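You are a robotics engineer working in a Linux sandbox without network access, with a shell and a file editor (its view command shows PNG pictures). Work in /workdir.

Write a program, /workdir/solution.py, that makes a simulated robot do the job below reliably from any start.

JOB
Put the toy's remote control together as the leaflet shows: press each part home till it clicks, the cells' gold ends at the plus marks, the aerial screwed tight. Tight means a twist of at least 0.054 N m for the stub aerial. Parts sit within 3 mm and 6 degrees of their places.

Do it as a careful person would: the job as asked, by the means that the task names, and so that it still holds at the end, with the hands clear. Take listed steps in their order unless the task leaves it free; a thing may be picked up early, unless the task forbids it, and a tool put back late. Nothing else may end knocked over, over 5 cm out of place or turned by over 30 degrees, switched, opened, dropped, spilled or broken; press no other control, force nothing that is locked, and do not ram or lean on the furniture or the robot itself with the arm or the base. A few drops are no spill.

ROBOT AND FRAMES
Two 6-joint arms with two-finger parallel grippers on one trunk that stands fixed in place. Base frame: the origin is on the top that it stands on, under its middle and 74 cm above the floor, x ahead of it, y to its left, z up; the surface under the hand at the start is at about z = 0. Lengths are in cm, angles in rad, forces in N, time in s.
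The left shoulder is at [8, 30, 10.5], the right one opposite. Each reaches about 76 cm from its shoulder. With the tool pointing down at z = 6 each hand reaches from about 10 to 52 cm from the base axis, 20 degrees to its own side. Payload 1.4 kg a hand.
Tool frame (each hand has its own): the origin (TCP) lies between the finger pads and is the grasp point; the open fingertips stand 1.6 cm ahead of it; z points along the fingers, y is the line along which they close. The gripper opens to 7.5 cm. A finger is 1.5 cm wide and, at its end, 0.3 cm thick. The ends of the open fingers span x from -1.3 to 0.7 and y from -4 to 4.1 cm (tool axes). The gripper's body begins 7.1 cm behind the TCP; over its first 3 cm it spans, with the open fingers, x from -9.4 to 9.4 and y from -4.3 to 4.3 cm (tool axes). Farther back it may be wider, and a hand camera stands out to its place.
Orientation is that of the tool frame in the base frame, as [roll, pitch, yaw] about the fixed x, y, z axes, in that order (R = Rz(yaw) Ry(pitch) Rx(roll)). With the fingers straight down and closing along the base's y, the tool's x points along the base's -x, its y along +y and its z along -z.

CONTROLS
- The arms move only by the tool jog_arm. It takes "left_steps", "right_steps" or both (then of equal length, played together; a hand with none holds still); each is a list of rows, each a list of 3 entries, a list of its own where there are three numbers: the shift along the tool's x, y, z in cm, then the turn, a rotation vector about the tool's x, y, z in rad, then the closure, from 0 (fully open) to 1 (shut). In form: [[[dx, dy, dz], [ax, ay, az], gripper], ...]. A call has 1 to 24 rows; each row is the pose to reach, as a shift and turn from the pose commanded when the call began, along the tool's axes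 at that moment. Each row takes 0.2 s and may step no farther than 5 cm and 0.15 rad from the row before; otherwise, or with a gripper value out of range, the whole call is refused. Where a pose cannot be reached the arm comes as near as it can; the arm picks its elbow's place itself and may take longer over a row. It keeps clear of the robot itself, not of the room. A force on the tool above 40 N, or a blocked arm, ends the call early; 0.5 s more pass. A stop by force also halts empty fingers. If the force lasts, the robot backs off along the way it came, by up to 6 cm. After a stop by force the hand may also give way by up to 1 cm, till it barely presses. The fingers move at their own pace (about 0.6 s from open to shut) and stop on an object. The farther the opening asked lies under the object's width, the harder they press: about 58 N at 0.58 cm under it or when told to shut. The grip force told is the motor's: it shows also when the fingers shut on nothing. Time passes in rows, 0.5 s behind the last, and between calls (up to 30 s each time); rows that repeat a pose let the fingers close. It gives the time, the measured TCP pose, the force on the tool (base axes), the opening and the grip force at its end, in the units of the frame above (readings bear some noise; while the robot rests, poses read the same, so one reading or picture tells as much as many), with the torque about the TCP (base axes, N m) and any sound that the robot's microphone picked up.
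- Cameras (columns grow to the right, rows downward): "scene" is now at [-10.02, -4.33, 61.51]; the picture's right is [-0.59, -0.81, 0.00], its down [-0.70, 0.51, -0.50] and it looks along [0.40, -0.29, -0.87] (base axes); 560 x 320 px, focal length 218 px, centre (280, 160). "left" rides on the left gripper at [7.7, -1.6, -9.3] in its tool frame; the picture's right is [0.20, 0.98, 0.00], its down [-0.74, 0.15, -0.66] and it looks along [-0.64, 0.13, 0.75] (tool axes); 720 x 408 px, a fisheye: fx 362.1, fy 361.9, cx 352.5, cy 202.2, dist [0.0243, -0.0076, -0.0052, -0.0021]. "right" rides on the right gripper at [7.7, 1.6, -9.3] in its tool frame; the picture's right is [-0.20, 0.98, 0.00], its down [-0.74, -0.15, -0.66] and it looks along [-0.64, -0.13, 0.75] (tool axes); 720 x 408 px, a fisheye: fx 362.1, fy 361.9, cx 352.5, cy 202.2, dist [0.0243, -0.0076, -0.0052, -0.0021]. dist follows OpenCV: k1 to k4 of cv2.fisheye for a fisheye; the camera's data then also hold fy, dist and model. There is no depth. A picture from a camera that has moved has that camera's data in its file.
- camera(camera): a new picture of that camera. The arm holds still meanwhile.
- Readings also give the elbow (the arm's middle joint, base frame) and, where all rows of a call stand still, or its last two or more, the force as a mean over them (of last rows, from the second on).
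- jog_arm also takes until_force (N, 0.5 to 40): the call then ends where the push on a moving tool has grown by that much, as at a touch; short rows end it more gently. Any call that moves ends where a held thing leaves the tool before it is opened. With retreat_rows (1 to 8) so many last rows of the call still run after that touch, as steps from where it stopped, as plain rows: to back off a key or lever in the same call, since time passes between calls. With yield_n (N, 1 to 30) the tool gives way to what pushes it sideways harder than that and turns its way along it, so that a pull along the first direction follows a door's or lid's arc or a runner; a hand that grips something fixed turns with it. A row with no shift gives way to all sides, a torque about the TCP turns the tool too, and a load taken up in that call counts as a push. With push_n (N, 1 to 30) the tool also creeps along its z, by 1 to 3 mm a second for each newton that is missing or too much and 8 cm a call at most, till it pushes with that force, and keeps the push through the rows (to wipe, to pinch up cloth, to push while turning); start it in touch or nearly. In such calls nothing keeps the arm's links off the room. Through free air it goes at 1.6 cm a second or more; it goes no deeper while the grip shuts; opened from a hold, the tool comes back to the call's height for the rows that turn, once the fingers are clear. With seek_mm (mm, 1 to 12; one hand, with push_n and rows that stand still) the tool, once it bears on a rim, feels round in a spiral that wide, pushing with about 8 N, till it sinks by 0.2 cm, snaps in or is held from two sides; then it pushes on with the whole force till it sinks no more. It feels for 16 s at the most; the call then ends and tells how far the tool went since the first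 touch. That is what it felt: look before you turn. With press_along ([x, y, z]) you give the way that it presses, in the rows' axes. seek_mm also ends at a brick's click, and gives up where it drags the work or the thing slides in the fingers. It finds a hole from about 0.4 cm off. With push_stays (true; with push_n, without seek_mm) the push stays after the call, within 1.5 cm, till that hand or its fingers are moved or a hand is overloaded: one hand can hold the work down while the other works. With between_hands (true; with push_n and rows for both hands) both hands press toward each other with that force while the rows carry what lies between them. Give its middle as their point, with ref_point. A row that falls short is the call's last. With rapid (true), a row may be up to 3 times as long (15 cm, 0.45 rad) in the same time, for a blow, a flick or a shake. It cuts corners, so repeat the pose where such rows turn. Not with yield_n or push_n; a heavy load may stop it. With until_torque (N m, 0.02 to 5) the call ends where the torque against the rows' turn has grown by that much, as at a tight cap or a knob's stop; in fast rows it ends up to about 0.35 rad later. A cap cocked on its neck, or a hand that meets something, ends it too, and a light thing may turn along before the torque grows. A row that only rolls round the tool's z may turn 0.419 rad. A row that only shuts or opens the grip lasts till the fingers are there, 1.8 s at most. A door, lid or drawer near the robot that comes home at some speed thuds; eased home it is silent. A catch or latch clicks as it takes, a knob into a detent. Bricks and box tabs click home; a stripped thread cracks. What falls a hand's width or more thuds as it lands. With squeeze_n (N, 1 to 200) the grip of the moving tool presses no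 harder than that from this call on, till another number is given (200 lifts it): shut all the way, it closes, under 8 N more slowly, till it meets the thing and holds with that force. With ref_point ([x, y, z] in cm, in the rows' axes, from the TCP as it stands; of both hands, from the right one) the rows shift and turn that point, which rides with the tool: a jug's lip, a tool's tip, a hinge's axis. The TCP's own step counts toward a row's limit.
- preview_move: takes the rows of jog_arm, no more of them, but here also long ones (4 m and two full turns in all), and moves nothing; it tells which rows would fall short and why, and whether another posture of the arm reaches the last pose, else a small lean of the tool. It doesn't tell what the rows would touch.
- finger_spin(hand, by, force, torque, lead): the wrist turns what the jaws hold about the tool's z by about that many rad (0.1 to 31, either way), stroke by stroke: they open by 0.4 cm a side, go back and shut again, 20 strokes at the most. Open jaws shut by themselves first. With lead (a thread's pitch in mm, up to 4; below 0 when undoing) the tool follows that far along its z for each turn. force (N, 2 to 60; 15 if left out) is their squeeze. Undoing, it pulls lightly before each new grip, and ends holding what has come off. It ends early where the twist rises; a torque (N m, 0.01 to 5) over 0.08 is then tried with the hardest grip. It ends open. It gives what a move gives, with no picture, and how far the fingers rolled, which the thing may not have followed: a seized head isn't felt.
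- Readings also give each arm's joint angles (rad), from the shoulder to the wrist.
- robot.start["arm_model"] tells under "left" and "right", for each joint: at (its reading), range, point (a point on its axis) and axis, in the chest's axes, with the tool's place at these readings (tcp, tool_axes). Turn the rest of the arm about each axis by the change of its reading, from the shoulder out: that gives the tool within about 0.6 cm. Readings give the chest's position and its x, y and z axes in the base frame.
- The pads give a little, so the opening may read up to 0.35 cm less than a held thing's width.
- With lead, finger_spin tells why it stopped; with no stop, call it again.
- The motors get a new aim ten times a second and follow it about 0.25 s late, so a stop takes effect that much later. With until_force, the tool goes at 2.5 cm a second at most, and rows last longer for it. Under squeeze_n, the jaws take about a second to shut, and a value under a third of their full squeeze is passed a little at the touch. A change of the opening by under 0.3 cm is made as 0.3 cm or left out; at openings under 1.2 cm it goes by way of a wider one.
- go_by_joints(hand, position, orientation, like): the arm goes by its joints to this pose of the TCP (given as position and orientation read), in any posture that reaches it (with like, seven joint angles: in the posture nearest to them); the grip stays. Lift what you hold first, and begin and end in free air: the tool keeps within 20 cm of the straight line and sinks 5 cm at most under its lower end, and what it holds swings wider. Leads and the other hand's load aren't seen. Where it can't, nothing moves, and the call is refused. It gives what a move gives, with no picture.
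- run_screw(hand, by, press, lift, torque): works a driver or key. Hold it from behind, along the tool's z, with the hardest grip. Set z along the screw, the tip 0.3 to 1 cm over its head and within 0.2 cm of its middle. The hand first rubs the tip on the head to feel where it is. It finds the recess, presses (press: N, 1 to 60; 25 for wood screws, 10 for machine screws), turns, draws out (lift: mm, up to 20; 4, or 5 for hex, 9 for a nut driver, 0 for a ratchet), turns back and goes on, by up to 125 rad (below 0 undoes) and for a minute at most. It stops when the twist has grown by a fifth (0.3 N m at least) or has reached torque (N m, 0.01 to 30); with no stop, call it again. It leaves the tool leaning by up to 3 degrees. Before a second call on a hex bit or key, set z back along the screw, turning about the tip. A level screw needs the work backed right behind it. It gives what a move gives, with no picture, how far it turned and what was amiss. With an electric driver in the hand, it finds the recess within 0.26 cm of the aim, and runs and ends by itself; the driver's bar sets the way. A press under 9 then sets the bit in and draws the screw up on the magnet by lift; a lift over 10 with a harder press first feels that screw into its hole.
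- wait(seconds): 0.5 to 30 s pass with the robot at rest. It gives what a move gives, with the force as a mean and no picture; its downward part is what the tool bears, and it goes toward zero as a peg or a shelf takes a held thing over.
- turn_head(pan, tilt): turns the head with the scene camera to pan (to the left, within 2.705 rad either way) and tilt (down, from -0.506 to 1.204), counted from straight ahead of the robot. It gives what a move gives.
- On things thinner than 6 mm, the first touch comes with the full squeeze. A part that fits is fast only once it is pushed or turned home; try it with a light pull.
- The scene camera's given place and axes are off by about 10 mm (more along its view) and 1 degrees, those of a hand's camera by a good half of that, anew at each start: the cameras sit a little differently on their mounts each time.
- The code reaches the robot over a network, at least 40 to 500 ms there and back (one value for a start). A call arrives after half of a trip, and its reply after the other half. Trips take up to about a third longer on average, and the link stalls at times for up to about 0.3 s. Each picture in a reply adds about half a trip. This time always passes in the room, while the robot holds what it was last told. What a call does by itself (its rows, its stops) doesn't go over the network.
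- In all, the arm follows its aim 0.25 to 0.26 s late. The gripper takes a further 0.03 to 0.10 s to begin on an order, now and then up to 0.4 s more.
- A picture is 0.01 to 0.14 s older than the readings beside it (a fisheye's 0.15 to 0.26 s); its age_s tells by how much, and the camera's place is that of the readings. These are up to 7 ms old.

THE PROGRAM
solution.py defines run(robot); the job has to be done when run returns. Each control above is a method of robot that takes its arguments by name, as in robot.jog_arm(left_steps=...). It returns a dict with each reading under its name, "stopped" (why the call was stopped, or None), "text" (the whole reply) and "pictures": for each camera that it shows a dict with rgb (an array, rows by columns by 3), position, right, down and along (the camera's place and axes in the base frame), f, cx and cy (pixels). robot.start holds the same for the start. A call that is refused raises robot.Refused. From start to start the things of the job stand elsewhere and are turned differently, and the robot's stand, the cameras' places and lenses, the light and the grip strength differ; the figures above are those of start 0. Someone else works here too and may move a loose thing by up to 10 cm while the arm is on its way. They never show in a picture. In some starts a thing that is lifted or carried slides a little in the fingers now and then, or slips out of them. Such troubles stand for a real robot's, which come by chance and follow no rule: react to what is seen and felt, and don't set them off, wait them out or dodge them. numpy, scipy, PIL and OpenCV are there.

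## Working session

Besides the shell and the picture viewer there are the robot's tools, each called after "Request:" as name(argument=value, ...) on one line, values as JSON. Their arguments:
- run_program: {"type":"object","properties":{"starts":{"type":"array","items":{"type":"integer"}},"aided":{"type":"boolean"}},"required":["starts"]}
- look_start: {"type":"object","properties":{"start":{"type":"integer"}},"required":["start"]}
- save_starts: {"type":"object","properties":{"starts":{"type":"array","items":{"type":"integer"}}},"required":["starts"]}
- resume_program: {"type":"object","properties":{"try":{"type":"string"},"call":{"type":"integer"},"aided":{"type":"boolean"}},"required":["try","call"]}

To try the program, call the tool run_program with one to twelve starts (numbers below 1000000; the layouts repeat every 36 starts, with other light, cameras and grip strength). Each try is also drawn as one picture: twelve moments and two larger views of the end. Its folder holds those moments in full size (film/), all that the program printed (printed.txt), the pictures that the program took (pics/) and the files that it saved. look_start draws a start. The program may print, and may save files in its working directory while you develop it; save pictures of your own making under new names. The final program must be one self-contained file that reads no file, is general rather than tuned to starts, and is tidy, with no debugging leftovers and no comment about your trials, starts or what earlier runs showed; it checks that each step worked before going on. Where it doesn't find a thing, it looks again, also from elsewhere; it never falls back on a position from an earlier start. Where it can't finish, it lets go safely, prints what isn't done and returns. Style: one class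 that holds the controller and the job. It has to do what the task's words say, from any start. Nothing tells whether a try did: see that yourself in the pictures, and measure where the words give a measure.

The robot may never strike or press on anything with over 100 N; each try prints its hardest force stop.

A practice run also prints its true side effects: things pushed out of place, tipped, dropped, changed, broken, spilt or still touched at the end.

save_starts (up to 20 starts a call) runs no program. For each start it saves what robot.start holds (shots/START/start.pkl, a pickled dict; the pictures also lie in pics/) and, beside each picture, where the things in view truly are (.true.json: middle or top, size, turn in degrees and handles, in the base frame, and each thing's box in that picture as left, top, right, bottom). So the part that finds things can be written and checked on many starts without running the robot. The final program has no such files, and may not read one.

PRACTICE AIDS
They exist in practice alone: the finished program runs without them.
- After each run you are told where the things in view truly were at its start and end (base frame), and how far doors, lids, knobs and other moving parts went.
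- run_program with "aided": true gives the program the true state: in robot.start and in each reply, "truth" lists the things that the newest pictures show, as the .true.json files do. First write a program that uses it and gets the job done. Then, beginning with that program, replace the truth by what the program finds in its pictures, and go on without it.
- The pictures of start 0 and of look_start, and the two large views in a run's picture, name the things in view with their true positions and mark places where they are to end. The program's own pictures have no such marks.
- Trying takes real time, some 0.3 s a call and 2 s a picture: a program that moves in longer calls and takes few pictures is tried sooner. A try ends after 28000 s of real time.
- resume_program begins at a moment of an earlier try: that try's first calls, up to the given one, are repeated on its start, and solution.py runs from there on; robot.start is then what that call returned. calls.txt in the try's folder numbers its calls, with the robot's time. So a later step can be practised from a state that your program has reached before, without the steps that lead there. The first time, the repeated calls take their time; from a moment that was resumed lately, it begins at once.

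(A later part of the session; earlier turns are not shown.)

```bash
cd /workdir; cat src/c_vision.py src/d_arm.py
```

```text
# ---------------------------------------------------------------- finding parts in pictures

def pixel_grid(lens, step=1):
    return np.dstack(np.meshgrid(np.arange(0, lens.size[0], step), np.arange(0, lens.size[1], step)))


def table_colour(picture):
    """The colour of the table top before the robot, which serves as the white balance."""
    lens = lens_of(picture)
    ground = on_plane(lens, camera_of(picture), pixel_grid(lens, 3))
    rgb = picture["rgb"][::3, ::3].astype(float) + 4
    near = (abs(ground[..., 0] - 25) < 18) & (abs(ground[..., 1]) < 38)
    rgb = rgb[near & (rgb[..., 1] > 1.15 * rgb[..., 0]) & (rgb[..., 1] > 45)]
    hues = np.log(rgb[:, [0, 2]] / rgb[:, 1:2])
    typical = np.median(hues, 0)
    for radius in (0.1, 0.06, 0.04):
        alike = np.linalg.norm(hues - typical, axis=1) < radius
        typical = np.median(hues[alike], 0) if alike.any() else typical
    return np.exp([typical[0], 0, typical[1]]) * np.percentile(rgb[:, 1], 60)


def develop(picture, white, camera):
    """A picture with each pixel's odds of showing each of the colours."""
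    ratio = ((picture["rgb"] + 4.0) / white).astype(np.float32)
    logs = np.log(cv2.GaussianBlur(ratio, (0, 0), 0.6))
    light, red, blue = logs.mean(2), logs[..., 0] - logs[..., 1], logs[..., 2] - logs[..., 1]
    odds = np.zeros((STEEL + 1,) + light.shape, np.float32)
    for tag, l, r, b, spread in TONES:
        misfit = ((light - l) / 0.3) ** 2 + ((red - r) ** 2 + (blue - b) ** 2) / spread ** 2
        odds[tag] = np.maximum(odds[tag], (1 + misfit / 6) ** -4)
    odds /= odds.sum(0) + 0.002
    odds[STEEL] = odds[PALE] + odds[DARK]
    return Rec(lens=lens_of(picture), camera=camera, odds=odds, image=np.sqrt(ratio), light=light,
               hidden=np.zeros(light.shape, bool))


def paint(shot, solids, T, grow=2):
    """The pixels that the solids cover; T places them in the camera's frame."""
    mask = np.zeros(shot.light.shape, np.uint8)
    for s in solids:
        points = carry(T, np.vstack([s.low, s.high, (s.low + s.high) / 2]))
        points = points[points[:, 2] > 0.5]
        if len(points) > 2:
            cv2.fillConvexPoly(mask, cv2.convexHull(project(shot.lens, points).round().astype(np.int32)), 1)
    return cv2.dilate(mask, np.ones((2 * grow + 1,) * 2, np.uint8)) > 0


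def look_up(shot, pixels):
    """Rows and columns of the pixels, and whether anything can be seen there."""
    columns, rows = np.moveaxis(np.clip(pixels.round(), 0, shot.lens.size - 1).astype(int), -1, 0)
    return rows, columns, in_frame(shot.lens, pixels, 0) & ~shot.hidden[rows, columns]


def probes_of(solids, T, count, others=()):
    """Points on what shows of a body and on a rim around it, with their tags (-1: rim) and weights."""
    corners = carry(T, np.vstack([np.vstack([s.low, s.high]) for s in solids]))
    ahead = unit(corners.mean(0))
    across = unit(np.cross(EY, ahead))
    axes = np.array([across, np.cross(ahead, across), ahead])
    seen = corners @ axes.T
    seen = np.clip(seen[:, :2] / np.maximum(seen[:, 2:], 1.0), -0.8, 0.8)
    step = np.sqrt(ConvexHull(seen).volume / count)
    grid = np.dstack(np.meshgrid(*[np.arange(a - 3 * step, b + 3 * step, step) for a, b in zip(seen.min(0), seen.max(0))]))
    rays = unit(np.dstack([grid, np.ones(grid.shape[:2])]).reshape(-1, 3) @ axes)
    depth, tags, _, bodies = cast([(solids, T)], rays)
    inside = (bodies == 0).reshape(grid.shape[:2])
    gap, nearest = distance_transform_edt(~inside, return_indices=True)
    depth = depth.reshape(inside.shape)[tuple(nearest)].ravel()
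    keep = (gap.ravel() < 2.3) & (cast(others, rays)[0] > depth)
    keep |= not keep.any()
    tags = np.where(bodies == 0, tags, -1)[keep]
    weights = 1 / np.sqrt(np.bincount(tags + 1)[tags + 1] + 3)
    return Rec(points=carry(inverse(T), rays[keep] * depth[keep, None]), tags=tags, weights=weights / weights.sum())


def likeness(shot, probes, colours, poses, doubt=0.3):
    """How well the picture's colours agree with a body at each of the poses, from -1 to 1."""
    points = probes.points @ poses[:, :3, :3].transpose(0, 2, 1) + poses[:, None, :3, 3]
    rows, columns, shown = look_up(shot, project(shot.lens, points))
    own = sum(shot.odds[colour, rows, columns] for colour in colours)
    agree = np.where(probes.tags < 0, 1 - own, shot.odds[probes.tags, rows, columns])
    weights = probes.weights * shown
    return ((2 * agree - 1) * weights).sum(1) / ((1 - doubt) * weights.sum(1) + doubt)


def search(shot, solids, colours, T, shifts, turns=(0.0,), count=200):
    """The best of the poses that the shifts (camera's axes) and the turns about its own z make of T."""
    found = []
    for turn in turns:
        turned = T @ flat(0, 0, 0, turn)
        poses = np.repeat(turned[None], len(shifts), 0)
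        poses[:, :3, 3] += shifts
        scores = likeness(shot, probes_of(solids, turned, count), colours, poses)
        found.append((scores.max(), poses[scores.argmax()]))
    return max(found, key=lambda entry: entry[0])


def lattice(axes, reach, steps):
    """Shifts along the axes (columns), in so many steps to each side up to each reach."""
    ticks = [np.arange(-n, n + 1) * r / max(n, 1) for r, n in zip(reach, steps)]
    return np.stack(np.meshgrid(*ticks), -1).reshape(-1, 3) @ axes.T


def visible_edges(shot, solids, T, others, spacing):
    """The body's edge points that show, with their pixels, normals and the tags on either side."""
    points, directions = edge_points(solids, inverse(T)[:3, 3], spacing)
    seen = carry(T, points)
    pixels = project(shot.lens, seen)
    normals = unit(project(shot.lens, seen + 0.01 * directions @ T[:3, :3].T) - pixels)[:, ::-1] * (1, -1)
    keep = in_frame(shot.lens, pixels, 3) & look_up(shot, pixels)[2]
    points, seen, pixels, normals = points[keep], seen[keep], pixels[keep], normals[keep]
    rays = [unit(seen)] + [rays_of(shot.lens, pixels + side * normals) for side in (-0.7, 0.7)]
    depth, tags, faces, bodies = [np.reshape(a, (3, len(points)) + a.shape[1:])
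                                  for a in cast([(solids, T)] + list(others), np.vstack(rays))]
    depth = np.minimum(depth, 1e3)
    grazed = abs((faces[0] * rays[0]).sum(1)) < 0.2
    keep = depth[0] > np.linalg.norm(seen, axis=1) - np.where(grazed, 0.2, 0.03)
    keep &= (tags[1] != tags[2]) | ((faces[1] * faces[2]).sum(1) < 0.9) | (abs(depth[1] - depth[2]) > 0.3)
    keep &= (bodies[1:] == 0).any(0)
    tags = tags[1:, keep]
    contrast = (tags[0] != tags[1]) & ~((tags.max(0) == STEEL) & np.isin(tags.min(0), (PALE, DARK)))
    return Rec(points=points[keep], pixels=pixels[keep], normals=normals[keep], tags=tags, contrast=contrast)


def match(shot, edges, span):
    """How far along its normal each edge lies in the picture, and how sure that is."""
    steps = np.arange(-span - 1.5, span + 1.51, 0.25)
    line = edges.pixels[:, None] + steps[:, None] * edges.normals[:, None]
    along = (edges.normals[:, ::-1] * (1, -1))[:, None]
    profile = sum(sample(shot.image, line + k * along) for k in (-1, 0, 1)) / 3
    slope = np.linalg.norm(profile[:, 4:] - profile[:, :-4], axis=2)
    slope = cv2.GaussianBlur(slope, (7, 1), 1.5, sigmaY=0.01)[:, 3:-3]
    steps, line = steps[6:-6], line[:, 6:-6]
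    odds = []
    for side in (-1.6, 1.6):
        rows, columns, _ = look_up(shot, line + side * edges.normals[:, None])
        odds.append([shot.odds[tags[:, None], rows, columns] for tags in edges.tags])
    gains = [np.where(edges.contrast[:, None], odds[k][k] - odds[1 - k][k], 0.4 * odds[k][k]) for k in (0, 1)]
    colour = np.clip(np.maximum(*gains) + 0.3 * np.minimum(*gains), 0, 1)
    middle = slope[:, 1:-1]
    peak = (middle > slope[:, :-2]) & (middle >= slope[:, 2:]) & (middle > 0.015)
    sure = np.minimum(middle / 0.06, 1) * (0.15 + 0.85 * colour) * peak
    best = (sure * np.sqrt(middle) * np.exp(-(steps / span) ** 2)).argmax(1)
    index = np.arange(len(best))
    before, at, after = slope[index, best], slope[index, best + 1], slope[index, best + 2]
    shift = steps[best] + 0.125 * (before - after) / np.minimum(before - 2 * at + after, -1e-9)
    return np.where(sure[index, best] > 0, shift, 0), sure[index, best]


def belief(T, sigmas, axes=None):
    """A pose with its information matrix; the sigmas are along the axes (columns), else along its own."""
    turn = np.kron(np.eye(2), np.eye(3) if axes is None else axes.T @ T[:3, :3])
    return Rec(pose=T, information=turn.T @ np.diag(1 / np.square(sigmas)) @ turn)


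def edge_equations(lens, T, edges, targets):
    """The edges' distances from their targets and how these change as T is nudged."""
    seen = carry(T, edges.points)
    pixels = project(lens, seen)
    slopes = np.stack([((project(lens, seen + 1e-3 * axis) - pixels) * edges.normals).sum(1) * 1e3
                       for axis in T[:3, :3].T], 1)
    return ((pixels - targets) * edges.normals).sum(1), np.c_[slopes, np.cross(edges.points, slopes)]


def fit(views, T, prior, spans=(6, 4, 2.5, 1.5)):
    """Fits a body's pose in the camera's frame to its edges; each view is a shot, the solids and what else is there."""
    for span in spans:
        matches = []
        for shot, solids, others in views:
            edges = visible_edges(shot, solids, T, others, np.linalg.norm(T[:3, 3]) * 2.5 / shot.lens.focal[0])
            if len(edges.points) >= 8:
                shift, sure = match(shot, edges, span)
                matches.append((shot.lens, edges, edges.pixels + shift[:, None] * edges.normals, sure))
        if not matches:
            return Rec(pose=T, information=np.zeros((6, 6)), quality=0.0, count=0)
        sure = np.concatenate([m[3] for m in matches])
        for _ in range(4):
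            misses, slopes = map(np.concatenate, zip(*[edge_equations(m[0], T, m[1], m[2]) for m in matches]))
            weights = sure / (1 + (misses / (span / 3)) ** 2)
            weights *= min(1.0, 60 / (weights.sum() + 1e-9)) / 0.4 ** 2
            information = slopes.T @ (slopes * weights[:, None])
            pull = slopes.T @ (weights * misses) + prior.information @ offset(prior.pose, T)
            T = nudge(T, -np.linalg.solve(information + prior.information, pull))
    contrast = np.concatenate([m[1].contrast for m in matches])
    found = (abs(misses) < 1.0) & (sure > 0.25)
    return Rec(pose=T, information=information, quality=found[contrast].sum() / (contrast.sum() + 5), count=found.sum())


def blobs(shot, colours, least):
    """The pixels of each patch of these colours."""
    mask = ((sum(shot.odds[colour] for colour in colours) > 0.5) & ~shot.hidden).astype(np.uint8)
    joined = cv2.morphologyEx(mask, cv2.MORPH_CLOSE, np.ones((3, 3), np.uint8))
    count, labels, stats, _ = cv2.connectedComponentsWithStats(joined)
    return [np.argwhere(labels == k)[:, ::-1] for k in range(1, count) if stats[k, cv2.CC_STAT_AREA] >= least]


# ---------------------------------------------------------------- the room

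GROUND = np.dstack(np.meshgrid(np.arange(-40, 125), np.arange(-115, 100), [0], indexing="ij")).astype(float)


def box_solid(T, low, high):
    return moved(T, [block(*np.add(low, high)[:2] / 2, *np.subtract(high, low)[:2], low[2], high[2], DARK)])[0]


def ground_view(shot):
    """For each cell of the ground: 1 where the picture shows bare table, -1 where something else, 0 where nothing."""
    points = carry(inverse(shot.camera), GROUND)
    rows, columns, shown = look_up(shot, project(shot.lens, points))
    return (2 * shot.odds[TABLE, rows, columns] - 1) * (shown & (points[..., 2] > 1))


def table_frame(bare):
    """The middle of the table top, with x pointing away from the robot, and its half sizes."""
    mask = cv2.morphologyEx((bare > 0.2).astype(np.uint8), cv2.MORPH_OPEN, np.ones((4, 4), np.uint8))
    _, labels, stats, _ = cv2.connectedComponentsWithStats(mask)
    areas = stats[:, cv2.CC_STAT_AREA]
    cells = GROUND[(mask > 0) & (areas[labels] > 60)][:, :2]
    middle, size, angle = cv2.minAreaRect(cells.astype(np.float32))
    yaw = wrap(np.radians(angle) + PI / 2 * (size[0] > size[1]), PI)
    return flat(*middle, 0, yaw), np.sort(size) / 2 + 0.5


def leaflet_frame(bare, ahead):
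    """The middle of the leaflet's foot, with x pointing to its back: a straight edge 42 cm long with bare table around it."""
    offsets = np.dstack(np.meshgrid(np.arange(-28, 29), np.arange(-28, 29), [0], indexing="ij"))
    found = []
    for yaw in ahead + np.arange(-0.8, 0.8, 0.02):
        x, y, _ = np.moveaxis(offsets @ rotation(yaw * EZ), -1, 0)
        inside = np.clip(np.minimum(x, 21 - abs(y)), -1, 1)
        pattern = -inside * (abs(x) < 4) * (abs(y) < 25) - 0.2 * (x >= 4) * (x < 12) * (abs(y) < 18)
        scores = cv2.filter2D(bare, -1, pattern, borderType=cv2.BORDER_CONSTANT)
        found.append((scores.max(), flat(*GROUND.reshape(-1, 3)[scores.argmax()], yaw)))
    return max(found, key=lambda entry: entry[0])[1]


# ---------------------------------------------------------------- the arms

HANDS = ("left", "right")
JOINTS = [0, 1, 3, 4, 5, 6]
AXES = np.array([EZ, EY, EY, EY, -EX, -EZ])
STIFFNESS = np.array([8000, 8000, 8000, 1000, 1000, 1000])  # N cm per rad


def turns_about(axis, angles):
    cross = np.cross(np.eye(3), axis)
    angles = np.asarray(angles, float)[..., None, None]
    return np.eye(3) + np.sin(angles) * cross + (1 - np.cos(angles)) * cross @ cross


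def link_motions(points, axes, changes):
    """How each link moves when the joints turn by the changes; any leading axes are kept."""
    motions, total = [], np.eye(4)
    for point, axis, angles in zip(points, axes, np.moveaxis(changes, -1, 0)):
        step = np.zeros(np.shape(angles) + (4, 4))
        step[..., :3, :3] = turns_about(axis, angles)
        step[..., :3, 3] = point - step[..., :3, :3] @ point
        step[..., 3, 3] = 1
        total = total @ step
        motions.append(total)
    return np.stack(motions, -3)


def arm_of(model, chest):
    """An arm's geometry, taken at the posture in which it points ahead with the tool straight down."""
    at = np.array(model["at"])[JOINTS]
    ranges = np.array(model["range"])[JOINTS]
    home = np.array([0, at[1], at[2], PI - at[1] - at[2], PI / 2, 0])
    points = np.array(model["point"])[JOINTS] + chest
    motions = link_motions(points, unit(np.array(model["axis"])[JOINTS]), home - at)
    points = np.array([carry(motion, point) for motion, point in zip(motions, points)])
    tool = pose(carry(motions[5], np.array(model["tcp"]) + chest), DOWN)
    points[:, 1] = tool[1, 3] = points[0, 1]
    points[4] = points[5] = points[5, 0], points[0, 1], points[4, 2]
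    shoulder, elbow, wrist, centre = points[1:5]
    corner = elbow + 6 * rotation(-1.33 * EY) @ unit(wrist - elbow)
    balls = [(0, shoulder - 1.5 * EZ, 4.5)]
    balls += [(1, shoulder + share * (elbow - shoulder), radius)
              for share, radius in ((0.07, 4.1), (0.2, 3.4), (0.35, 3.4), (0.5, 3.4), (0.65, 3.6), (0.8, 4.0), (1, 5.0))]
    balls += [(2, corner + share * (wrist - corner), 4.2) for share in (0, 0.2, 0.4, 0.6, 0.8)]
    balls += [(3, wrist, 4.2), (3, centre + 5 * EX, 4.0), (4, centre, 4.0)]
    links, centres, radii = map(np.array, zip(*balls))
    return Rec(home=home, points=points, tool=tool, low=ranges[:, 0], high=ranges[:, 1],
               links=links, centres=centres, radii=radii, bias=np.zeros(6))


def forward(arm, joints):
    return link_motions(arm.points, AXES, joints - arm.home)[..., 5, :, :] @ arm.tool


def backward(arm, tools):
    """The joint angles that give the tool poses, elbow up; NaN where they are too far."""
    base, shoulder, elbow, wrist, centre = arm.points[:5]
    spot = tools[..., :3, :3] @ carry(inverse(arm.tool), centre) + tools[..., :3, 3] - base
    yaw = np.arctan2(spot[..., 1], spot[..., 0])
    M = turns_about(EZ, -yaw) @ tools[..., :3, :3] @ DOWN
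    pitch = np.arctan2(M[..., 0, 2], M[..., 2, 2])
    lean, roll = np.arcsin(np.clip(M[..., 1, 2], -1, 1)), -np.arctan2(M[..., 1, 0], M[..., 1, 1])
    upper, fore, last, start = [v[2] + 1j * v[0] for v in (elbow - shoulder, wrist - elbow, centre - wrist, shoulder - base)]
    goal = spot[..., 2] + 1j * np.hypot(spot[..., 0], spot[..., 1]) - start - last * np.exp(1j * pitch)
    cosine = (abs(goal) ** 2 - abs(upper) ** 2 - abs(fore) ** 2) / (2 * abs(upper * fore))
    bend = np.where(abs(cosine) <= 1, np.arccos(np.clip(cosine, -1, 1)), np.nan) - np.angle(fore / upper)
    with np.errstate(invalid="ignore"):
        swing = np.angle(goal / (upper + fore * np.exp(1j * bend)))
    return arm.home + np.stack([yaw, swing, bend, wrap(pitch - swing - bend), lean, roll], -1)


def leeway(arm, joints):
    """How far true joint angles stay inside the joints' ranges."""
    read = joints - arm.bias
    return np.nan_to_num(np.minimum(read - arm.low, arm.high - read).min(-1), nan=-1.0)


def jacobian(arm, joints, point):
    """Shift of a point that rides with the tool and turn of the tool, in the base's axes, for each joint."""
    motions = link_motions(arm.points, AXES, joints - arm.home)
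    axes = np.einsum("kij,kj->ki", motions[:, :3, :3], AXES)
    pivots = np.einsum("kij,kj->ki", motions[:, :3, :3], arm.points) + motions[:, :3, 3]
    return np.c_[np.cross(axes, point - pivots), axes].T


def tool_of(reading, hand):
    return pose(reading[hand + "_position"], Rotation.from_euler("xyz", reading[hand + "_orientation"]).as_matrix())


def hand_balls(hand, opening):
    """Balls (centre and radius, in the tool's frame) around the gripper and its camera, and along the fingers."""
    side = 1 if hand == "right" else -1
    body = [(-4.4, 0, -13, 3.8), (7.9, 1.6 * side, -9.6, 2.0), (4.6, side, -11, 1.5), (1.5, 0.5 * side, -11.5, 1.8)]
    body += [(x, y, -9, 2.6) for x in (-7, -4.2, -1.4) for y in (-2.4, 2.4)]
    fingers = []
    for y in (1, -1):
        body += [(x, y * (opening / 2 + 1.3), -5.8, 1.6) for x in (-5.6, -3.2, -0.6)]
        for z, radius in ((1.45, 0.15), (1.0, 0.2), (0.4, 0.25), (-0.3, 0.3), (-1.2, 0.4), (-2.3, 0.6), (-3.7, 0.9)):
            far = -0.4 - 0.9 * (TIP - z)
            fingers += [(x, y * (opening / 2 + radius), z, radius) for x in np.linspace(far + radius, 0.72 - radius, 4)]
    return np.array(body), np.array(fingers)


def arm_balls(arm, joints):
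    motions = link_motions(arm.points, AXES, joints - arm.home)
    links = motions[..., arm.links, :, :]
    return (links[..., :3, :3] @ arm.centres[..., None])[..., 0] + links[..., :3, 3], motions[..., 5, :, :] @ arm.tool


def carry_all(poses, points):
    return points @ np.swapaxes(poses[..., :3, :3], -1, -2) + poses[..., None, :3, 3]


def box_gaps(boxes, points):
    """The distance of each point from the nearest of the boxes (pose, low corner, high corner)."""
    gaps = np.full(points.shape[:-1], np.inf)
    for T, low, high in boxes:
        beyond = abs(carry(inverse(T), points) - np.add(high, low) / 2) - np.subtract(high, low) / 2
        gaps = np.minimum(gaps, np.linalg.norm(np.maximum(beyond, 0), axis=-1) + np.minimum(beyond.max(-1), 0))
    return gaps


def ball_gaps(centres, radii, others, other_radii):
    return (np.linalg.norm(centres[..., :, None, :] - others[..., None, :, :], axis=-1)
            - radii[:, None] - other_radii).min((-1, -2))


def glide(start, goal, count):
    """Poses on the straight way between two poses, the first one left out."""
    turn = rotvec(goal[:3, :3] @ start[:3, :3].T)
    return np.array([pose(start[:3, 3] + share * (goal[:3, 3] - start[:3, 3]), rotation(share * turn) @ start[:3, :3])
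                     for share in np.arange(1, count + 1) / count])


def paced(poses, stride):
    """Rows along a dense path that keep within a row's limits and begin and end gently."""
    steps = np.array([offset(a, b) for a, b in zip(poses, poses[1:])])
    effort = np.maximum(np.linalg.norm(steps[:, :3], axis=1) / stride, np.linalg.norm(steps[:, 3:], axis=1) / 0.13)
    total = np.r_[0, np.cumsum(effort + 1e-9)]
    count = int(np.ceil(total[-1] + min(total[-1], 1.5)))
    pace = np.minimum(1, (np.minimum(np.arange(count), np.arange(count)[::-1]) + 1) / 2.5)
    rows = []
    for along in np.cumsum(pace) / pace.sum() * total[-1]:
        k = min(np.searchsorted(total, along) - 1, len(steps) - 1)
        rows.append(nudge(poses[k], steps[k] * (along - total[k]) / (total[k + 1] - total[k])))
    return rows


def solve_biases(arms, sightings):
    """Fits the arms' joint offsets to the sightings of parts that lie flat; gives their covariance."""
    groups = sorted({s.group for s in sightings})
    size = 12 + 3 * len(groups)
    lying = {}
    for _ in range(3):
        H = np.diag(np.r_[np.full(12, 0.035 ** -2), np.full(size - 12, 1e-3)])
        pull = np.r_[np.concatenate([arms[h].bias for h in HANDS]) * 0.035 ** -2, np.zeros(size - 12)]
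        for s in reversed(sightings):
            joints = s.joints + arms[s.hand].bias
            seen = forward(arms[s.hand], joints) @ s.in_tool
            rest = lying.setdefault(s.group, flat(*seen[:2, 3], s.height, yaw_of(seen)))
            miss = offset(rest, seen)
            J = np.zeros((6, size))
            first = 6 * HANDS.index(s.hand)
            J[:, first:first + 6] = np.kron(np.eye(2), rest[:3, :3].T) @ jacobian(arms[s.hand], joints, seen[:3, 3])
            J[[0, 1, 5], 12 + 3 * groups.index(s.group) + np.arange(3)] = -1
            weight = s.information / (1 + miss @ s.information @ miss / 30)
            H += J.T @ weight @ J
            pull += J.T @ weight @ miss
        step = -np.linalg.solve(H, pull)
        for k, hand in enumerate(HANDS):
            arms[hand].bias = arms[hand].bias + step[6 * k:6 * k + 6]
        for group, (x, y, yaw) in zip(groups, step[12:].reshape(-1, 3)):
            lying[group] = lying[group] @ flat(x, y, 0, yaw)
    return np.linalg.inv(H)[:12, :12]
```

```bash
cd /workdir; cat src/e_motion.py src/f_look.py
```

```text
# ---------------------------------------------------------------- the controller and the job

TROUBLES = (RuntimeError, ValueError, cv2.error)


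class Assembler:
    """Drives the two arms and does the job. A step that goes wrong raises RuntimeError."""

    def __init__(self, robot):
        self.robot = robot
        self.reading = robot.start
        self.random = np.random.default_rng(1)
        self.arms = {}
        for hand in HANDS:
            arm = self.arms[hand] = arm_of(robot.start["arm_model"][hand], np.array(robot.start["chest position"]))
            arm.hand, arm.closure, arm.held = hand, 0.0, None
            arm.spread, arm.caution = np.eye(6) * 0.035 ** 2, 3.0
        self.things = [new_thing(name) for name in LARGE + SMALL]
        self.case, self.rest = self.things[:2]
        self.sightings, self.groups, self.clicked, self.plus = [], 0, False, np.zeros(2)
        self.shunned, self.busy, self.thread = [], self.arms["right"], None
        self.stand = [(flat(-2, 0), (-5, -5, 0), (5, 5, 2.5)), (flat(-2, 0), (-5, -4.2, 0), (4.2, 4.2, 70))]
        self.stand += [(flat(*arm.points[0, :2]), (-3.3, -width, 0), (3.3, width, height))
                       for arm in self.arms.values() for width, height in ((10, 0.35), (3.3, 5))]
        self.room = []

    # ------------------------------------------------------------ where the arms are

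    def other(self, arm):
        return self.arms[HANDS[1 - HANDS.index(arm.hand)]]

    def joints(self, arm):
        """The true joint angles as far as they are known: the readings and the fitted offsets."""
        return backward(arm, tool_of(self.reading, arm.hand)) + arm.bias

    def tool(self, arm):
        return forward(arm, self.joints(arm))

    def opening(self, arm):
        return self.reading[arm.hand + "_opening"]

    def remote(self):
        """The case and what has been fitted to it."""
        return [self.case] + [t for t in self.things if t.seated is not None]

    def boxes(self, skip=()):
        """Boxes around the things that lie about; till the aerial is found, it may stand anywhere."""
        boxes = [(t.pose, t.kind.low, t.kind.high) for t in self.things
                 if t.pose is not None and t.holder is None and not any(t is s for s in skip)]
        unknown = any(t.name == "aerial" and t.pose is None for t in self.things)
        return boxes + [(flat(0, 0), (-99, -99, -9), (99, 99, 7))] * unknown

    def balls(self, arm, joints, opening=None):
        """Centres and radii of balls around the links and the gripper's body."""
        body, _ = hand_balls(arm.hand, self.opening(arm) if opening is None else opening)
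        links, tools = arm_balls(arm, joints)
        return np.concatenate([links, carry_all(tools, body[:, :3])], -2), np.r_[arm.radii, body[:, 3]]

    def clearance(self, arm, joints, opening=None, skip=(), load=True, partner=True):
        """Two gaps for each posture: of the whole arm from the room, and of the fingers and load from the parts."""
        opening = self.opening(arm) if opening is None else opening
        joints = np.where(np.isnan(joints), arm.home, joints)
        centres, radii = self.balls(arm, joints, opening)
        tips = hand_balls(arm.hand, opening)[1]
        if load and arm.held is not None:
            part = arm.held.kind
            grid = lattice(np.eye(3), (part.high - part.low) / 2, (4, 1, 1)) + part.middle
            tips = np.vstack([tips, np.c_[carry(arm.held.in_tool, grid), np.zeros(len(grid))]])
        ends = carry_all(forward(arm, joints), tips[:, :3])
        boxes = self.boxes(skip) + self.stand
        moving, sizes = np.concatenate([centres, ends], 1), np.r_[radii, tips[:, 3]]
        hand, upper = len(arm.radii), np.flatnonzero(arm.links < 2)
        gaps = [(box_gaps(self.room, moving) - sizes).min(1) - arm.caution,
                (np.minimum(box_gaps(boxes, centres[:, 3:]), centres[:, 3:, 2]) - radii[3:]).min(1),
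                ball_gaps(moving[:, hand:], sizes[hand:], centres[:, upper], radii[upper]) + 0.3,
                (centres[:, hand - 1, :2] - arm.points[0, :2]) @ (1, 1j) * np.exp(-1j * joints[:, 0]) - 6]
        other = self.other(arm)
        others, other_radii = self.balls(other, self.joints(other))
        if partner:
            other_tips = hand_balls(other.hand, self.opening(other))[1][::3]
            others = np.vstack([others, carry(self.tool(other), other_tips[:, :3])])
            gaps.append(ball_gaps(moving, sizes, others, np.r_[other_radii, other_tips[:, 3]]) - 2.5 - other.caution)
        else:
            gaps.append(ball_gaps(moving, sizes, other.points[1] + np.outer((-1.5, 4, 9), EZ), np.full(3, 7.5)))
        near = (np.minimum(box_gaps(boxes, ends), ends[..., 2] + (len(skip) > 0) * 9) - tips[:, 3]).min(1)
        return np.real(gaps).min(0), near - arm.caution

    # ------------------------------------------------------------ moving

    def call(self, control, **arguments):
        try:
            reply = getattr(self.robot, control)(**arguments)
        except self.robot.Refused as refusal:
            raise RuntimeError(f"{control} was refused: {refusal}") from None
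        if "left_position" in reply:
            self.reading = reply
        self.clicked |= "snap" in reply["text"] or "click" in reply["text"]
        return reply

    def jog(self, arm, rows, must_reach=False, **options):
        """Plays rows of twists along the tool's axes; tells whether they ran to their end."""
        steps = [[[float(v) for v in row[:3]], [float(v) for v in row[3:]], float(arm.closure)] for row in rows]
        reply = self.call("jog_arm", **{arm.hand + "_steps": steps}, **options)
        self.busy, short = arm, "out of reach" in reply["text"]
        if arm.held is not None and arm.closure == 1 and (self.opening(arm) < 0.6 or "left the tool" in str(reply["stopped"])):
            raise RuntimeError(f"the {arm.held.name} has slipped out")
        if short and must_reach:
            raise RuntimeError("a pose is out of reach")
        return not (short or reply["stopped"])

    def play(self, arm, path, stride=3.5, **options):
        """Follows a dense path of true joint angles that begins where the arm is."""
        poses = forward(arm, path - arm.bias)
        start, rows = poses[0], paced(poses, stride)
        while rows:
            if not self.jog(arm, [offset(start, row) for row in rows[:24]], **options):
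                return False
            start, rows = rows[:24][-1], rows[24:]
        return True

    def move(self, arm, goal, stride=2.0, within=0.25, **options):
        """Moves the tool straight to a pose and corrects what the readings show it has missed."""
        for _ in range(4):
            miss = offset(self.tool(arm), goal)
            count = int(max(np.linalg.norm(miss[:3]), 20 * np.linalg.norm(miss[3:]))) + 1
            path = backward(arm, glide(self.tool(arm), goal, count))
            if leeway(arm, path).min() < -0.01:
                raise RuntimeError("a pose is out of reach")
            if not self.play(arm, np.vstack([self.joints(arm), path]), stride, **options):
                return False
            miss = offset(self.tool(arm), goal)
            if np.linalg.norm(miss[:3]) < within and np.linalg.norm(miss[3:]) < 0.03:
                break
        return True

    def rise(self, arm, height, back=False):
        """Lifts the tool or draws it back by up to that much, as far as the arm reaches."""
        for _ in range(2):
            start = self.tool(arm)
            lifts = glide(start, withdrawn(start, height, back), 12)
            count = int(np.cumprod(leeway(arm, backward(arm, lifts)) > 0).sum())
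            if not count or self.move(arm, lifts[count - 1], within=0.6):
                return

    def route(self, arm, goal, margin):
        """A joint path to the goal that keeps clear, found among random postures around the direct way."""
        start = self.joints(arm)
        needs = [min(gaps.min() - 0.3, most) for gaps, most in zip(self.clearance(arm, np.array([start, goal])), margin)]

        def free(postures):
            room, near = self.clearance(arm, postures)
            return (room >= needs[0]) & (near >= needs[1])

        def between(a, b):
            return np.linspace(a, b, int(np.max(abs(b - a) * (25, 25, 20, 12, 12, 8))) + 3)

        if free(between(start, goal)).all():
            return between(start, goal)
        shares = np.clip(self.random.uniform(-0.3, 1.3, (400, 1)), 0, 1)
        scatter = self.random.normal(size=(400, 6)) * self.random.uniform(0.1, 1, (400, 1)) * (0.4, 0.5, 0.5, 0.4, 0.2, 0.6)
        nodes = start + shares * (goal - start) + scatter
        nodes = nodes[(leeway(arm, nodes) > 0.04) & (nodes[:, 2] > 0.7)]
        nodes = np.vstack([start, goal, nodes[free(nodes)][:70]])
        costs = np.linalg.norm((nodes[:, None] - nodes) * (1, 1, 1, 0.6, 0.6, 0.3), axis=2) + 0.1
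        checked = {}
        for _ in range(400):
            before = dijkstra(costs, indices=1, return_predecessors=True)[1]
            if before[0] < 0:
                break
            legs = [(0, before[0])]
            while legs[-1][1] != 1:
                legs.append((legs[-1][1], before[legs[-1][1]]))
            for a, b in legs:
                if (a, b) not in checked:
                    checked[a, b] = free(between(nodes[a], nodes[b])).all()
                if not checked[a, b]:
                    costs[a, b] = costs[b, a] = 0
                    break
            else:
                return np.vstack([between(nodes[a], nodes[b]) for a, b in legs])
        return None

    def go(self, arm, goal):
        """Takes the arm through free air to true joint angles."""
        for _ in range(3):
            path = self.route(arm, goal, (3.0, 2.5))
            path = self.route(arm, goal, (1.2, 1.0)) if path is None else path
            if path is not None and self.play(arm, path):
                return
            self.rise(arm, 2)
        raise RuntimeError(f"the {arm.hand} arm finds no way")

    def make_room(self, arm, postures):
        """Folds the other arm away if it stands near any of these postures."""
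        other = self.other(arm)
        centres, radii = self.balls(arm, np.asarray(postures))
        centres, radii = centres.reshape(-1, 3), np.tile(radii, len(centres))
        if other.held is not None or ball_gaps(*self.balls(other, self.joints(other)), centres, radii) > 9:
            return
        parks = np.array([(yaw, swing, bend, 1.0, PI / 2, 0) for yaw in np.arange(-1.4, 1.5, 0.2)
                          for swing, bend in ((-0.7, 2.1), (-0.3, 1.7), (0.0, 1.6))])
        room, near = self.clearance(other, parks)
        gaps = np.minimum(ball_gaps(*self.balls(other, parks), centres, radii), 16)
        self.go(other, parks[np.argmax(gaps + 6 * np.minimum(room, 3) + 6 * np.minimum(near, 3) - 2 * abs(parks[:, 0]))])

    def travel(self, arm, goal):
        joints = backward(arm, goal)
        if leeway(arm, joints) < 0:
            raise RuntimeError("a pose is out of reach")
        self.make_room(arm, np.linspace(self.joints(arm), joints, 4))
        self.go(arm, joints)

    def set_opening(self, arm, opening):
        arm.closure = float(np.clip(1 - opening / 7.5, 0, 1))
        return self.jog(arm, [np.zeros(6)])

    def grip(self, arm, force):
        arm.closure = 1.0
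        self.jog(arm, [np.zeros(6)], squeeze_n=force)
        self.jog(arm, [np.zeros(6)] * 2)

    # ------------------------------------------------------------ looking with the hands

    def calibrate_camera(self, arm, picture):
        """Finds where the camera sits on its hand from the outline of the open fingers."""
        arm.white = table_colour(picture)
        given = inverse(camera_of(picture)) @ tool_of(self.reading, arm.hand)
        shot = develop(picture, arm.white, None)
        shot.hidden[335:] = True
        fingers = finger_solids(self.opening(arm))
        _, guess = search(shot, fingers, [DARK], given, lattice(np.eye(3), (1.2, 1.2, 1.6), (6, 6, 4)), count=600)
        result = fit([(shot, fingers, [])], guess, belief(given, [0.5, 0.5, 0.6] + [0.012] * 3), (10, 7, 5, 3, 2, 1.5))
        arm.mount = inverse(result.pose)
        return result.quality > 0.55

    def snap(self, arm):
        """A new picture; its floor is set to the height of the thing in view once the fingers have felt that."""
        picture = self.call("camera", camera=arm.hand)["pictures"][arm.hand]
        shot = develop(picture, arm.white, self.tool(arm) @ arm.mount)
        shot.arm, shot.joints, shot.floor = arm, self.joints(arm) - arm.bias, None
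        shot.fingers = finger_solids(self.opening(arm)), inverse(arm.mount)
        shot.hidden = paint(shot, *shot.fingers)
        shot.hidden[392:] = True
        shot.hidden[345:, :290] = shot.hidden[345:, 420:] = True
        return shot

    def solids(self, thing):
        """A thing's solids; the case's include what sits fast in it."""
        if thing is not self.case:
            return thing.kind.solids
        return sum([moved(t.seated, t.kind.solids) for t in self.things if t.fast], thing.kind.solids)

    def masked(self, shot, thing):
        """The shot without what may hide a thing: its neighbours, parts loose in the case and the part in the fingers."""
        view = inverse(shot.camera)
        hidden = shot.hidden.copy()
        for t in self.things:
            if t is thing or t.pose is None or t.fast or t is self.rest or t is self.case:
                continue
            if t is shot.arm.held:
                hidden |= paint(shot, t.kind.solids, inverse(shot.arm.mount) @ t.in_tool, 1)
            elif t.holder is None and t.kind is not thing.kind and (t.trust > SURE or t.seated is not None):
                hidden |= paint(shot, t.kind.solids, view @ t.pose, 1 if t.seated is None else 9)
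        return Rec(**dict(vars(shot), hidden=hidden))

    def support(self, thing, spot):
        """The height at which a thing lies at a spot; on the rest it is raised, and a cell may be perched there."""
        gap = np.inf
        if self.rest.pose is not None and thing.name not in LARGE:
            gap = box_gaps([(self.rest.pose, (-8, -6.2, -9), (8, 6.2, 9))], np.array([(*spot, 0)]))[0]
        raised = gap < (1.5 if thing.name == "cell" else 0)
        height = thing.kind.stand + raised * (1.5 if thing.name == "board" else REST_TOP)
        return Rec(height=height, raised=raised, perched=raised and thing.name == "cell")

    def lying_belief(self, shot, thing, T):
        """A thing lies flat, as far as the arm's own pose is known."""
        world = shot.camera @ T
        support = self.support(thing, world[:2, 3])
        level = flat(*world[:2, 3], support.height if shot.floor is None else shot.floor, yaw_of(world))
        J = np.kron(np.eye(2), level[:3, :3].T) @ jacobian(shot.arm, shot.joints + shot.arm.bias, world[:3, 3])
        own = [3, 3, 0.15, 0.01, 0.01, 0.5] if not support.perched else [3, 3, 0.3, 0.01, 0.15, 0.5]
        if shot.floor is not None:
            J[2], own[2] = 0, 0.02
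        spread = J @ shot.arm.spread @ J.T + np.diag(np.square(own))
        return Rec(pose=inverse(shot.camera) @ level, information=np.linalg.inv(spread), rise=np.sqrt(spread[2, 2]))

    def rate(self, shot, thing, T, prior, spans=(6, 4, 2.5, 1.5), others=()):
        """Fits a thing's edges, beginning at T in the camera's frame, and rates the fit by edges and colours."""
        solids = self.solids(thing)
        result = fit([(shot, solids, others)], T, prior, spans)
        probes = probes_of(solids, result.pose, 2000, others)
        result.score = likeness(shot, probes, thing.kind.colours, result.pose[None], 0.05)[0]
        result.merit = result.score + result.quality if result.count > 15 else 0.0
        result.trust = result.merit * result.count / (result.count + 15)
        return result

    def examine(self, shot, thing, guess, reach, turn):
        """The best fit of a thing that lies within reach and turn of a guessed pose."""
        solids, colours, period = self.solids(thing), thing.kind.colours, thing.kind.period
        view = inverse(shot.camera)
        T = view @ guess
        results = [self.rate(shot, thing, T, self.lying_belief(shot, thing, T))] if turn < 1 else []
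        if results and results[0].quality > 0.72 and results[0].score > 0.5:
            return results[0]
        axes = np.c_[view[:3, :2], unit(T[:3, 3]) / abs(view[:3, 2] @ unit(T[:3, 3]))]
        rise = self.lying_belief(shot, thing, T).rise
        size = (thing.kind.high - thing.kind.low)[:2].max()
        step = 0.09 if size > 10 else 0.26
        count = int(min(turn, period / 2) / step)
        _, T = search(shot, solids, colours, T, lattice(axes, (reach, reach, 0), (6, 6, 0)), np.arange(-count, count + 1) * step)
        for flip in (0, PI) if count * step > 2 and size > 4 else (0,):
            shifts = lattice(axes, (reach / 5, reach / 5, 1.5 * rise), (4, 4, 2 if rise > 0.3 else 0))
            _, fine = search(shot, solids, colours, T @ flat(0, 0, 0, flip), shifts,
                             np.array([0, -1, 1]) * step / 3 if period else (0,), 500)
            results.append(self.rate(shot, thing, fine, self.lying_belief(shot, thing, fine)))
        return max(results, key=lambda result: result.merit)

    def rivals(self, thing, T):
        """The other small things that are taken to lie where this one would at that pose."""
        return [t for t in self.things[len(LARGE):] if t is not thing and thing.name not in LARGE
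                and t.pose is not None and t.holder is None and t.seated is None
                and np.linalg.norm(carry(t.pose, t.kind.middle)[:2] - carry(T, thing.kind.middle)[:2]) < 1.4]

    def locate(self, shot, thing, reach=1.5, turn=0.2, anywhere=False):
        """Finds a thing near where it was last seen, else anywhere in the picture, and notes its pose."""
        def good(result):
            taken = any(t.name == thing.name or t.trust > result.trust for t in self.rivals(thing, shot.camera @ result.pose))
            return result.quality > 0.45 and result.score > 0.25 and result.merit > 0.9 and not taken

        view = self.masked(shot, thing)
        results = [] if thing.pose is None else [self.examine(view, thing, thing.pose, reach, turn if thing.trust else PI)]
        results = [result for result in results if good(result)]
        if anywhere and not any(result.merit > 1.2 for result in results):
            reach = 0.6 + (thing.kind.high - thing.kind.low).max() / 4
            others = [self.examine(view, thing, guess, reach, PI) for guess in self.patches(view, thing)[:3]]
            least = max([result.merit + 0.15 for result in results], default=1.05)
            results += [result for result in others if good(result) and result.merit > least]
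        if not results:
            return None
        best = max(results, key=lambda r: r.merit)
        self.note(shot, thing, best)
        return best

    def blocked(self, shot, boxes):
        """The pixels that show the robot or one of the boxes."""
        view = inverse(shot.camera)
        mask = paint(shot, [box_solid(*box) for box in boxes + self.stand], view, 0)
        for arm in self.arms.values():
            centres, radii = self.balls(arm, self.joints(arm))
            own = arm is getattr(shot, "arm", None)
            for centre, radius in list(zip(carry(view, centres), radii))[:(arm.links < 2).sum() if own else None]:
                if centre[2] > radius:
                    size = radius * shot.lens.focal[0] / (centre[2] if shot.lens.dist is None else np.linalg.norm(centre))
                    mask |= np.linalg.norm(pixel_grid(shot.lens) - project(shot.lens, centre), axis=2) < 0.85 * size
        return mask

    def patches(self, shot, thing):
        """Poses at the patches of a thing's colours and about its size, the likeliest first."""
        extent = thing.kind.high - thing.kind.low
        hidden = shot.hidden | self.blocked(shot, self.room[:2])
        if thing is not self.case and self.case.pose is not None and self.case.holder is None:
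            hidden |= paint(shot, self.solids(self.case), inverse(shot.camera) @ self.case.pose, 3)
        found = []
        for pixels in blobs(Rec(odds=shot.odds, hidden=hidden), thing.kind.colours, 40):
            middle = thing.kind.stand + thing.kind.low[2] + 0.45 * extent[2]
            spot = on_plane(shot.lens, shot.camera, pixels.mean(0), middle)
            spot = on_plane(shot.lens, shot.camera, pixels.mean(0), middle + self.support(thing, spot[:2]).height - thing.kind.stand)
            distance = np.linalg.norm(spot - shot.camera[:3, 3])
            share = len(pixels) * (distance / shot.lens.focal[0]) ** 2 / (extent[0] * extent[1])
            away = 0 if thing.pose is None else np.linalg.norm(spot[:2] - thing.pose[:2, 3])
            if 0.25 < share < 3.5 and distance < 55 and away < 22 and box_gaps(self.room, spot[None] * (1, 1, 0) - 2 * EZ)[0] > 0:
                found.append((abs(np.log(share)) + away / 8, flat(*spot[:2], self.support(thing, spot[:2]).height)))
        return [guess for _, guess in sorted(found, key=lambda entry: entry[0])]

    def note(self, shot, thing, result):
        """Takes a sighting into the things' poses and into the arm's calibration."""
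        arm = shot.arm
        seen = shot.camera @ result.pose
        J = jacobian(arm, shot.joints + arm.bias, seen[:3, 3])
        doubt = np.sqrt(np.trace((J @ arm.spread @ J.T)[:2, :2]))
        if thing.group is None or np.linalg.norm(seen[:2, 3] - thing.pose[:2, 3]) > 0.8 + 2 * doubt:
            self.groups += 1
            thing.group, thing.trust = self.groups, 0.0
        for rival in self.rivals(thing, seen):
            rival.pose = rival.group = None
        support = self.support(thing, seen[:2, 3])
        if result.quality > 0.55 and not support.perched and shot.floor is None:
            noise = np.linalg.inv(result.information + 1e-3 * np.eye(6)) * 4 + np.diag([0.1 ** 2] * 3 + [0.006 ** 2] * 3)
            self.sightings = self.sightings[:24] + self.sightings[24:][-50:] + [Rec(
                hand=arm.hand, joints=shot.joints, in_tool=arm.mount @ result.pose, height=support.height,
                group=thing.group, information=np.linalg.inv(noise))]
            spread = solve_biases(self.arms, self.sightings)
            for k, hand in enumerate(HANDS):
                self.arms[hand].spread = spread[6 * k:6 * k + 6, 6 * k:6 * k + 6]
            shot.camera = forward(arm, shot.joints + arm.bias) @ arm.mount
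        self.put(thing, shot.camera @ result.pose)
        thing.trust = max(thing.trust, result.trust)
        if thing is self.case:
            self.read_marks(shot, result.pose)

    def read_marks(self, shot, T):
        """Adds up, for each cell's bay, how much redder its end towards the aerial is than the other."""
        spots = np.array([[(x + way, CELL_ROW, 0.27) for way in (1, -1)] for x in (2.81, -2.81)])
        rows, columns, shown = look_up(shot, project(shot.lens, carry(T, spots[:, :, None] + lattice(np.eye(3), (0.2, 0.2, 0), (1, 1, 0)))))
        self.plus += (shot.odds[RED, rows, columns] * shown).mean(2) @ (1, -1)

    def put(self, thing, T):
        thing.pose = T
        if thing is self.case:
            for part in self.things:
                if part.seated is not None:
                    part.pose = T @ part.seated

    def viewpoints(self, arm, point, distance, headings, leans):
        """Tool poses from which the camera has the point just beyond the fingertips."""
        sight = arm.mount[:3, :3] @ unit((0, -0.22, 1))
        bearing = np.arctan2(*(point - arm.points[0])[1::-1])
        poses = []
        for heading, lean in zip(headings, leans):
            turn = rotation(bearing * EZ) @ rotation((lean[0], -lean[1], 0)) @ rotation(heading * EZ) @ DOWN
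            poses.append(pose(point - turn @ (sight * distance + arm.mount[:3, 3]), turn))
        return np.array(poses)

    def vantage(self, arm, point, distance=20, heading=0.0, lean=(0.0, 0.1)):
        """The clear pose for a look at the point that is nearest to the one asked, or None."""
        options = np.array([(h, side, ahead) for h in np.arange(-1.8, 1.9, 0.45) for side in (0, -0.3, 0.3)
                            for ahead in (-0.3, -0.1, 0.1, 0.3, 0.5, 0.75)])
        poses = self.viewpoints(arm, point, distance, options[:, 0], options[:, 1:])
        joints = backward(arm, poses)
        room, near = self.clearance(arm, joints, partner=self.other(arm).held is not None)
        costs = 0.4 * abs(options[:, 0] - heading) + abs(options[:, 1:] - lean).sum(1) + 0.3 * np.maximum(3 - room, 0)
        costs[(leeway(arm, joints) < 0.05) | (room < 1.5) | (near < 1.5)] = np.inf
        return poses[costs.argmin()] if np.isfinite(costs.min()) else None

    def measure_held(self, shot, loose=False):
        """Fits the pose of the part in the fingers, which is near its anchor unless it has slid."""
        arm = shot.arm
        part, view = arm.held, inverse(arm.mount)
        axes = view[:3, :3]
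        T = view @ part.in_tool
        if not loose:
            pitch = 0.03 if part.kind.high[0] > 2 else 0.008
            prior = belief(view @ part.anchor, [0.15, 0.06, 0.02, 0.008, pitch, 0.012], axes)
            case = [(self.solids(self.case), inverse(shot.camera) @ self.case.pose)] if part is not self.case else []
            return self.rate(shot, part, T, prior, (4, 2.5, 1.5), case)
        along = 1.0 if part.kind.high[0] > 2 else 0.1
        _, guess = search(shot, self.solids(part), part.kind.colours, T, lattice(axes, (along, 0.1, 0.9), (int(8 * along), 1, 6)))
        return self.rate(shot, part, guess, belief(T, [along / 2, 0.08, 0.5, 0.02, 0.2, 0.02], axes), (8, 6, 4, 2.5, 1.5))
```

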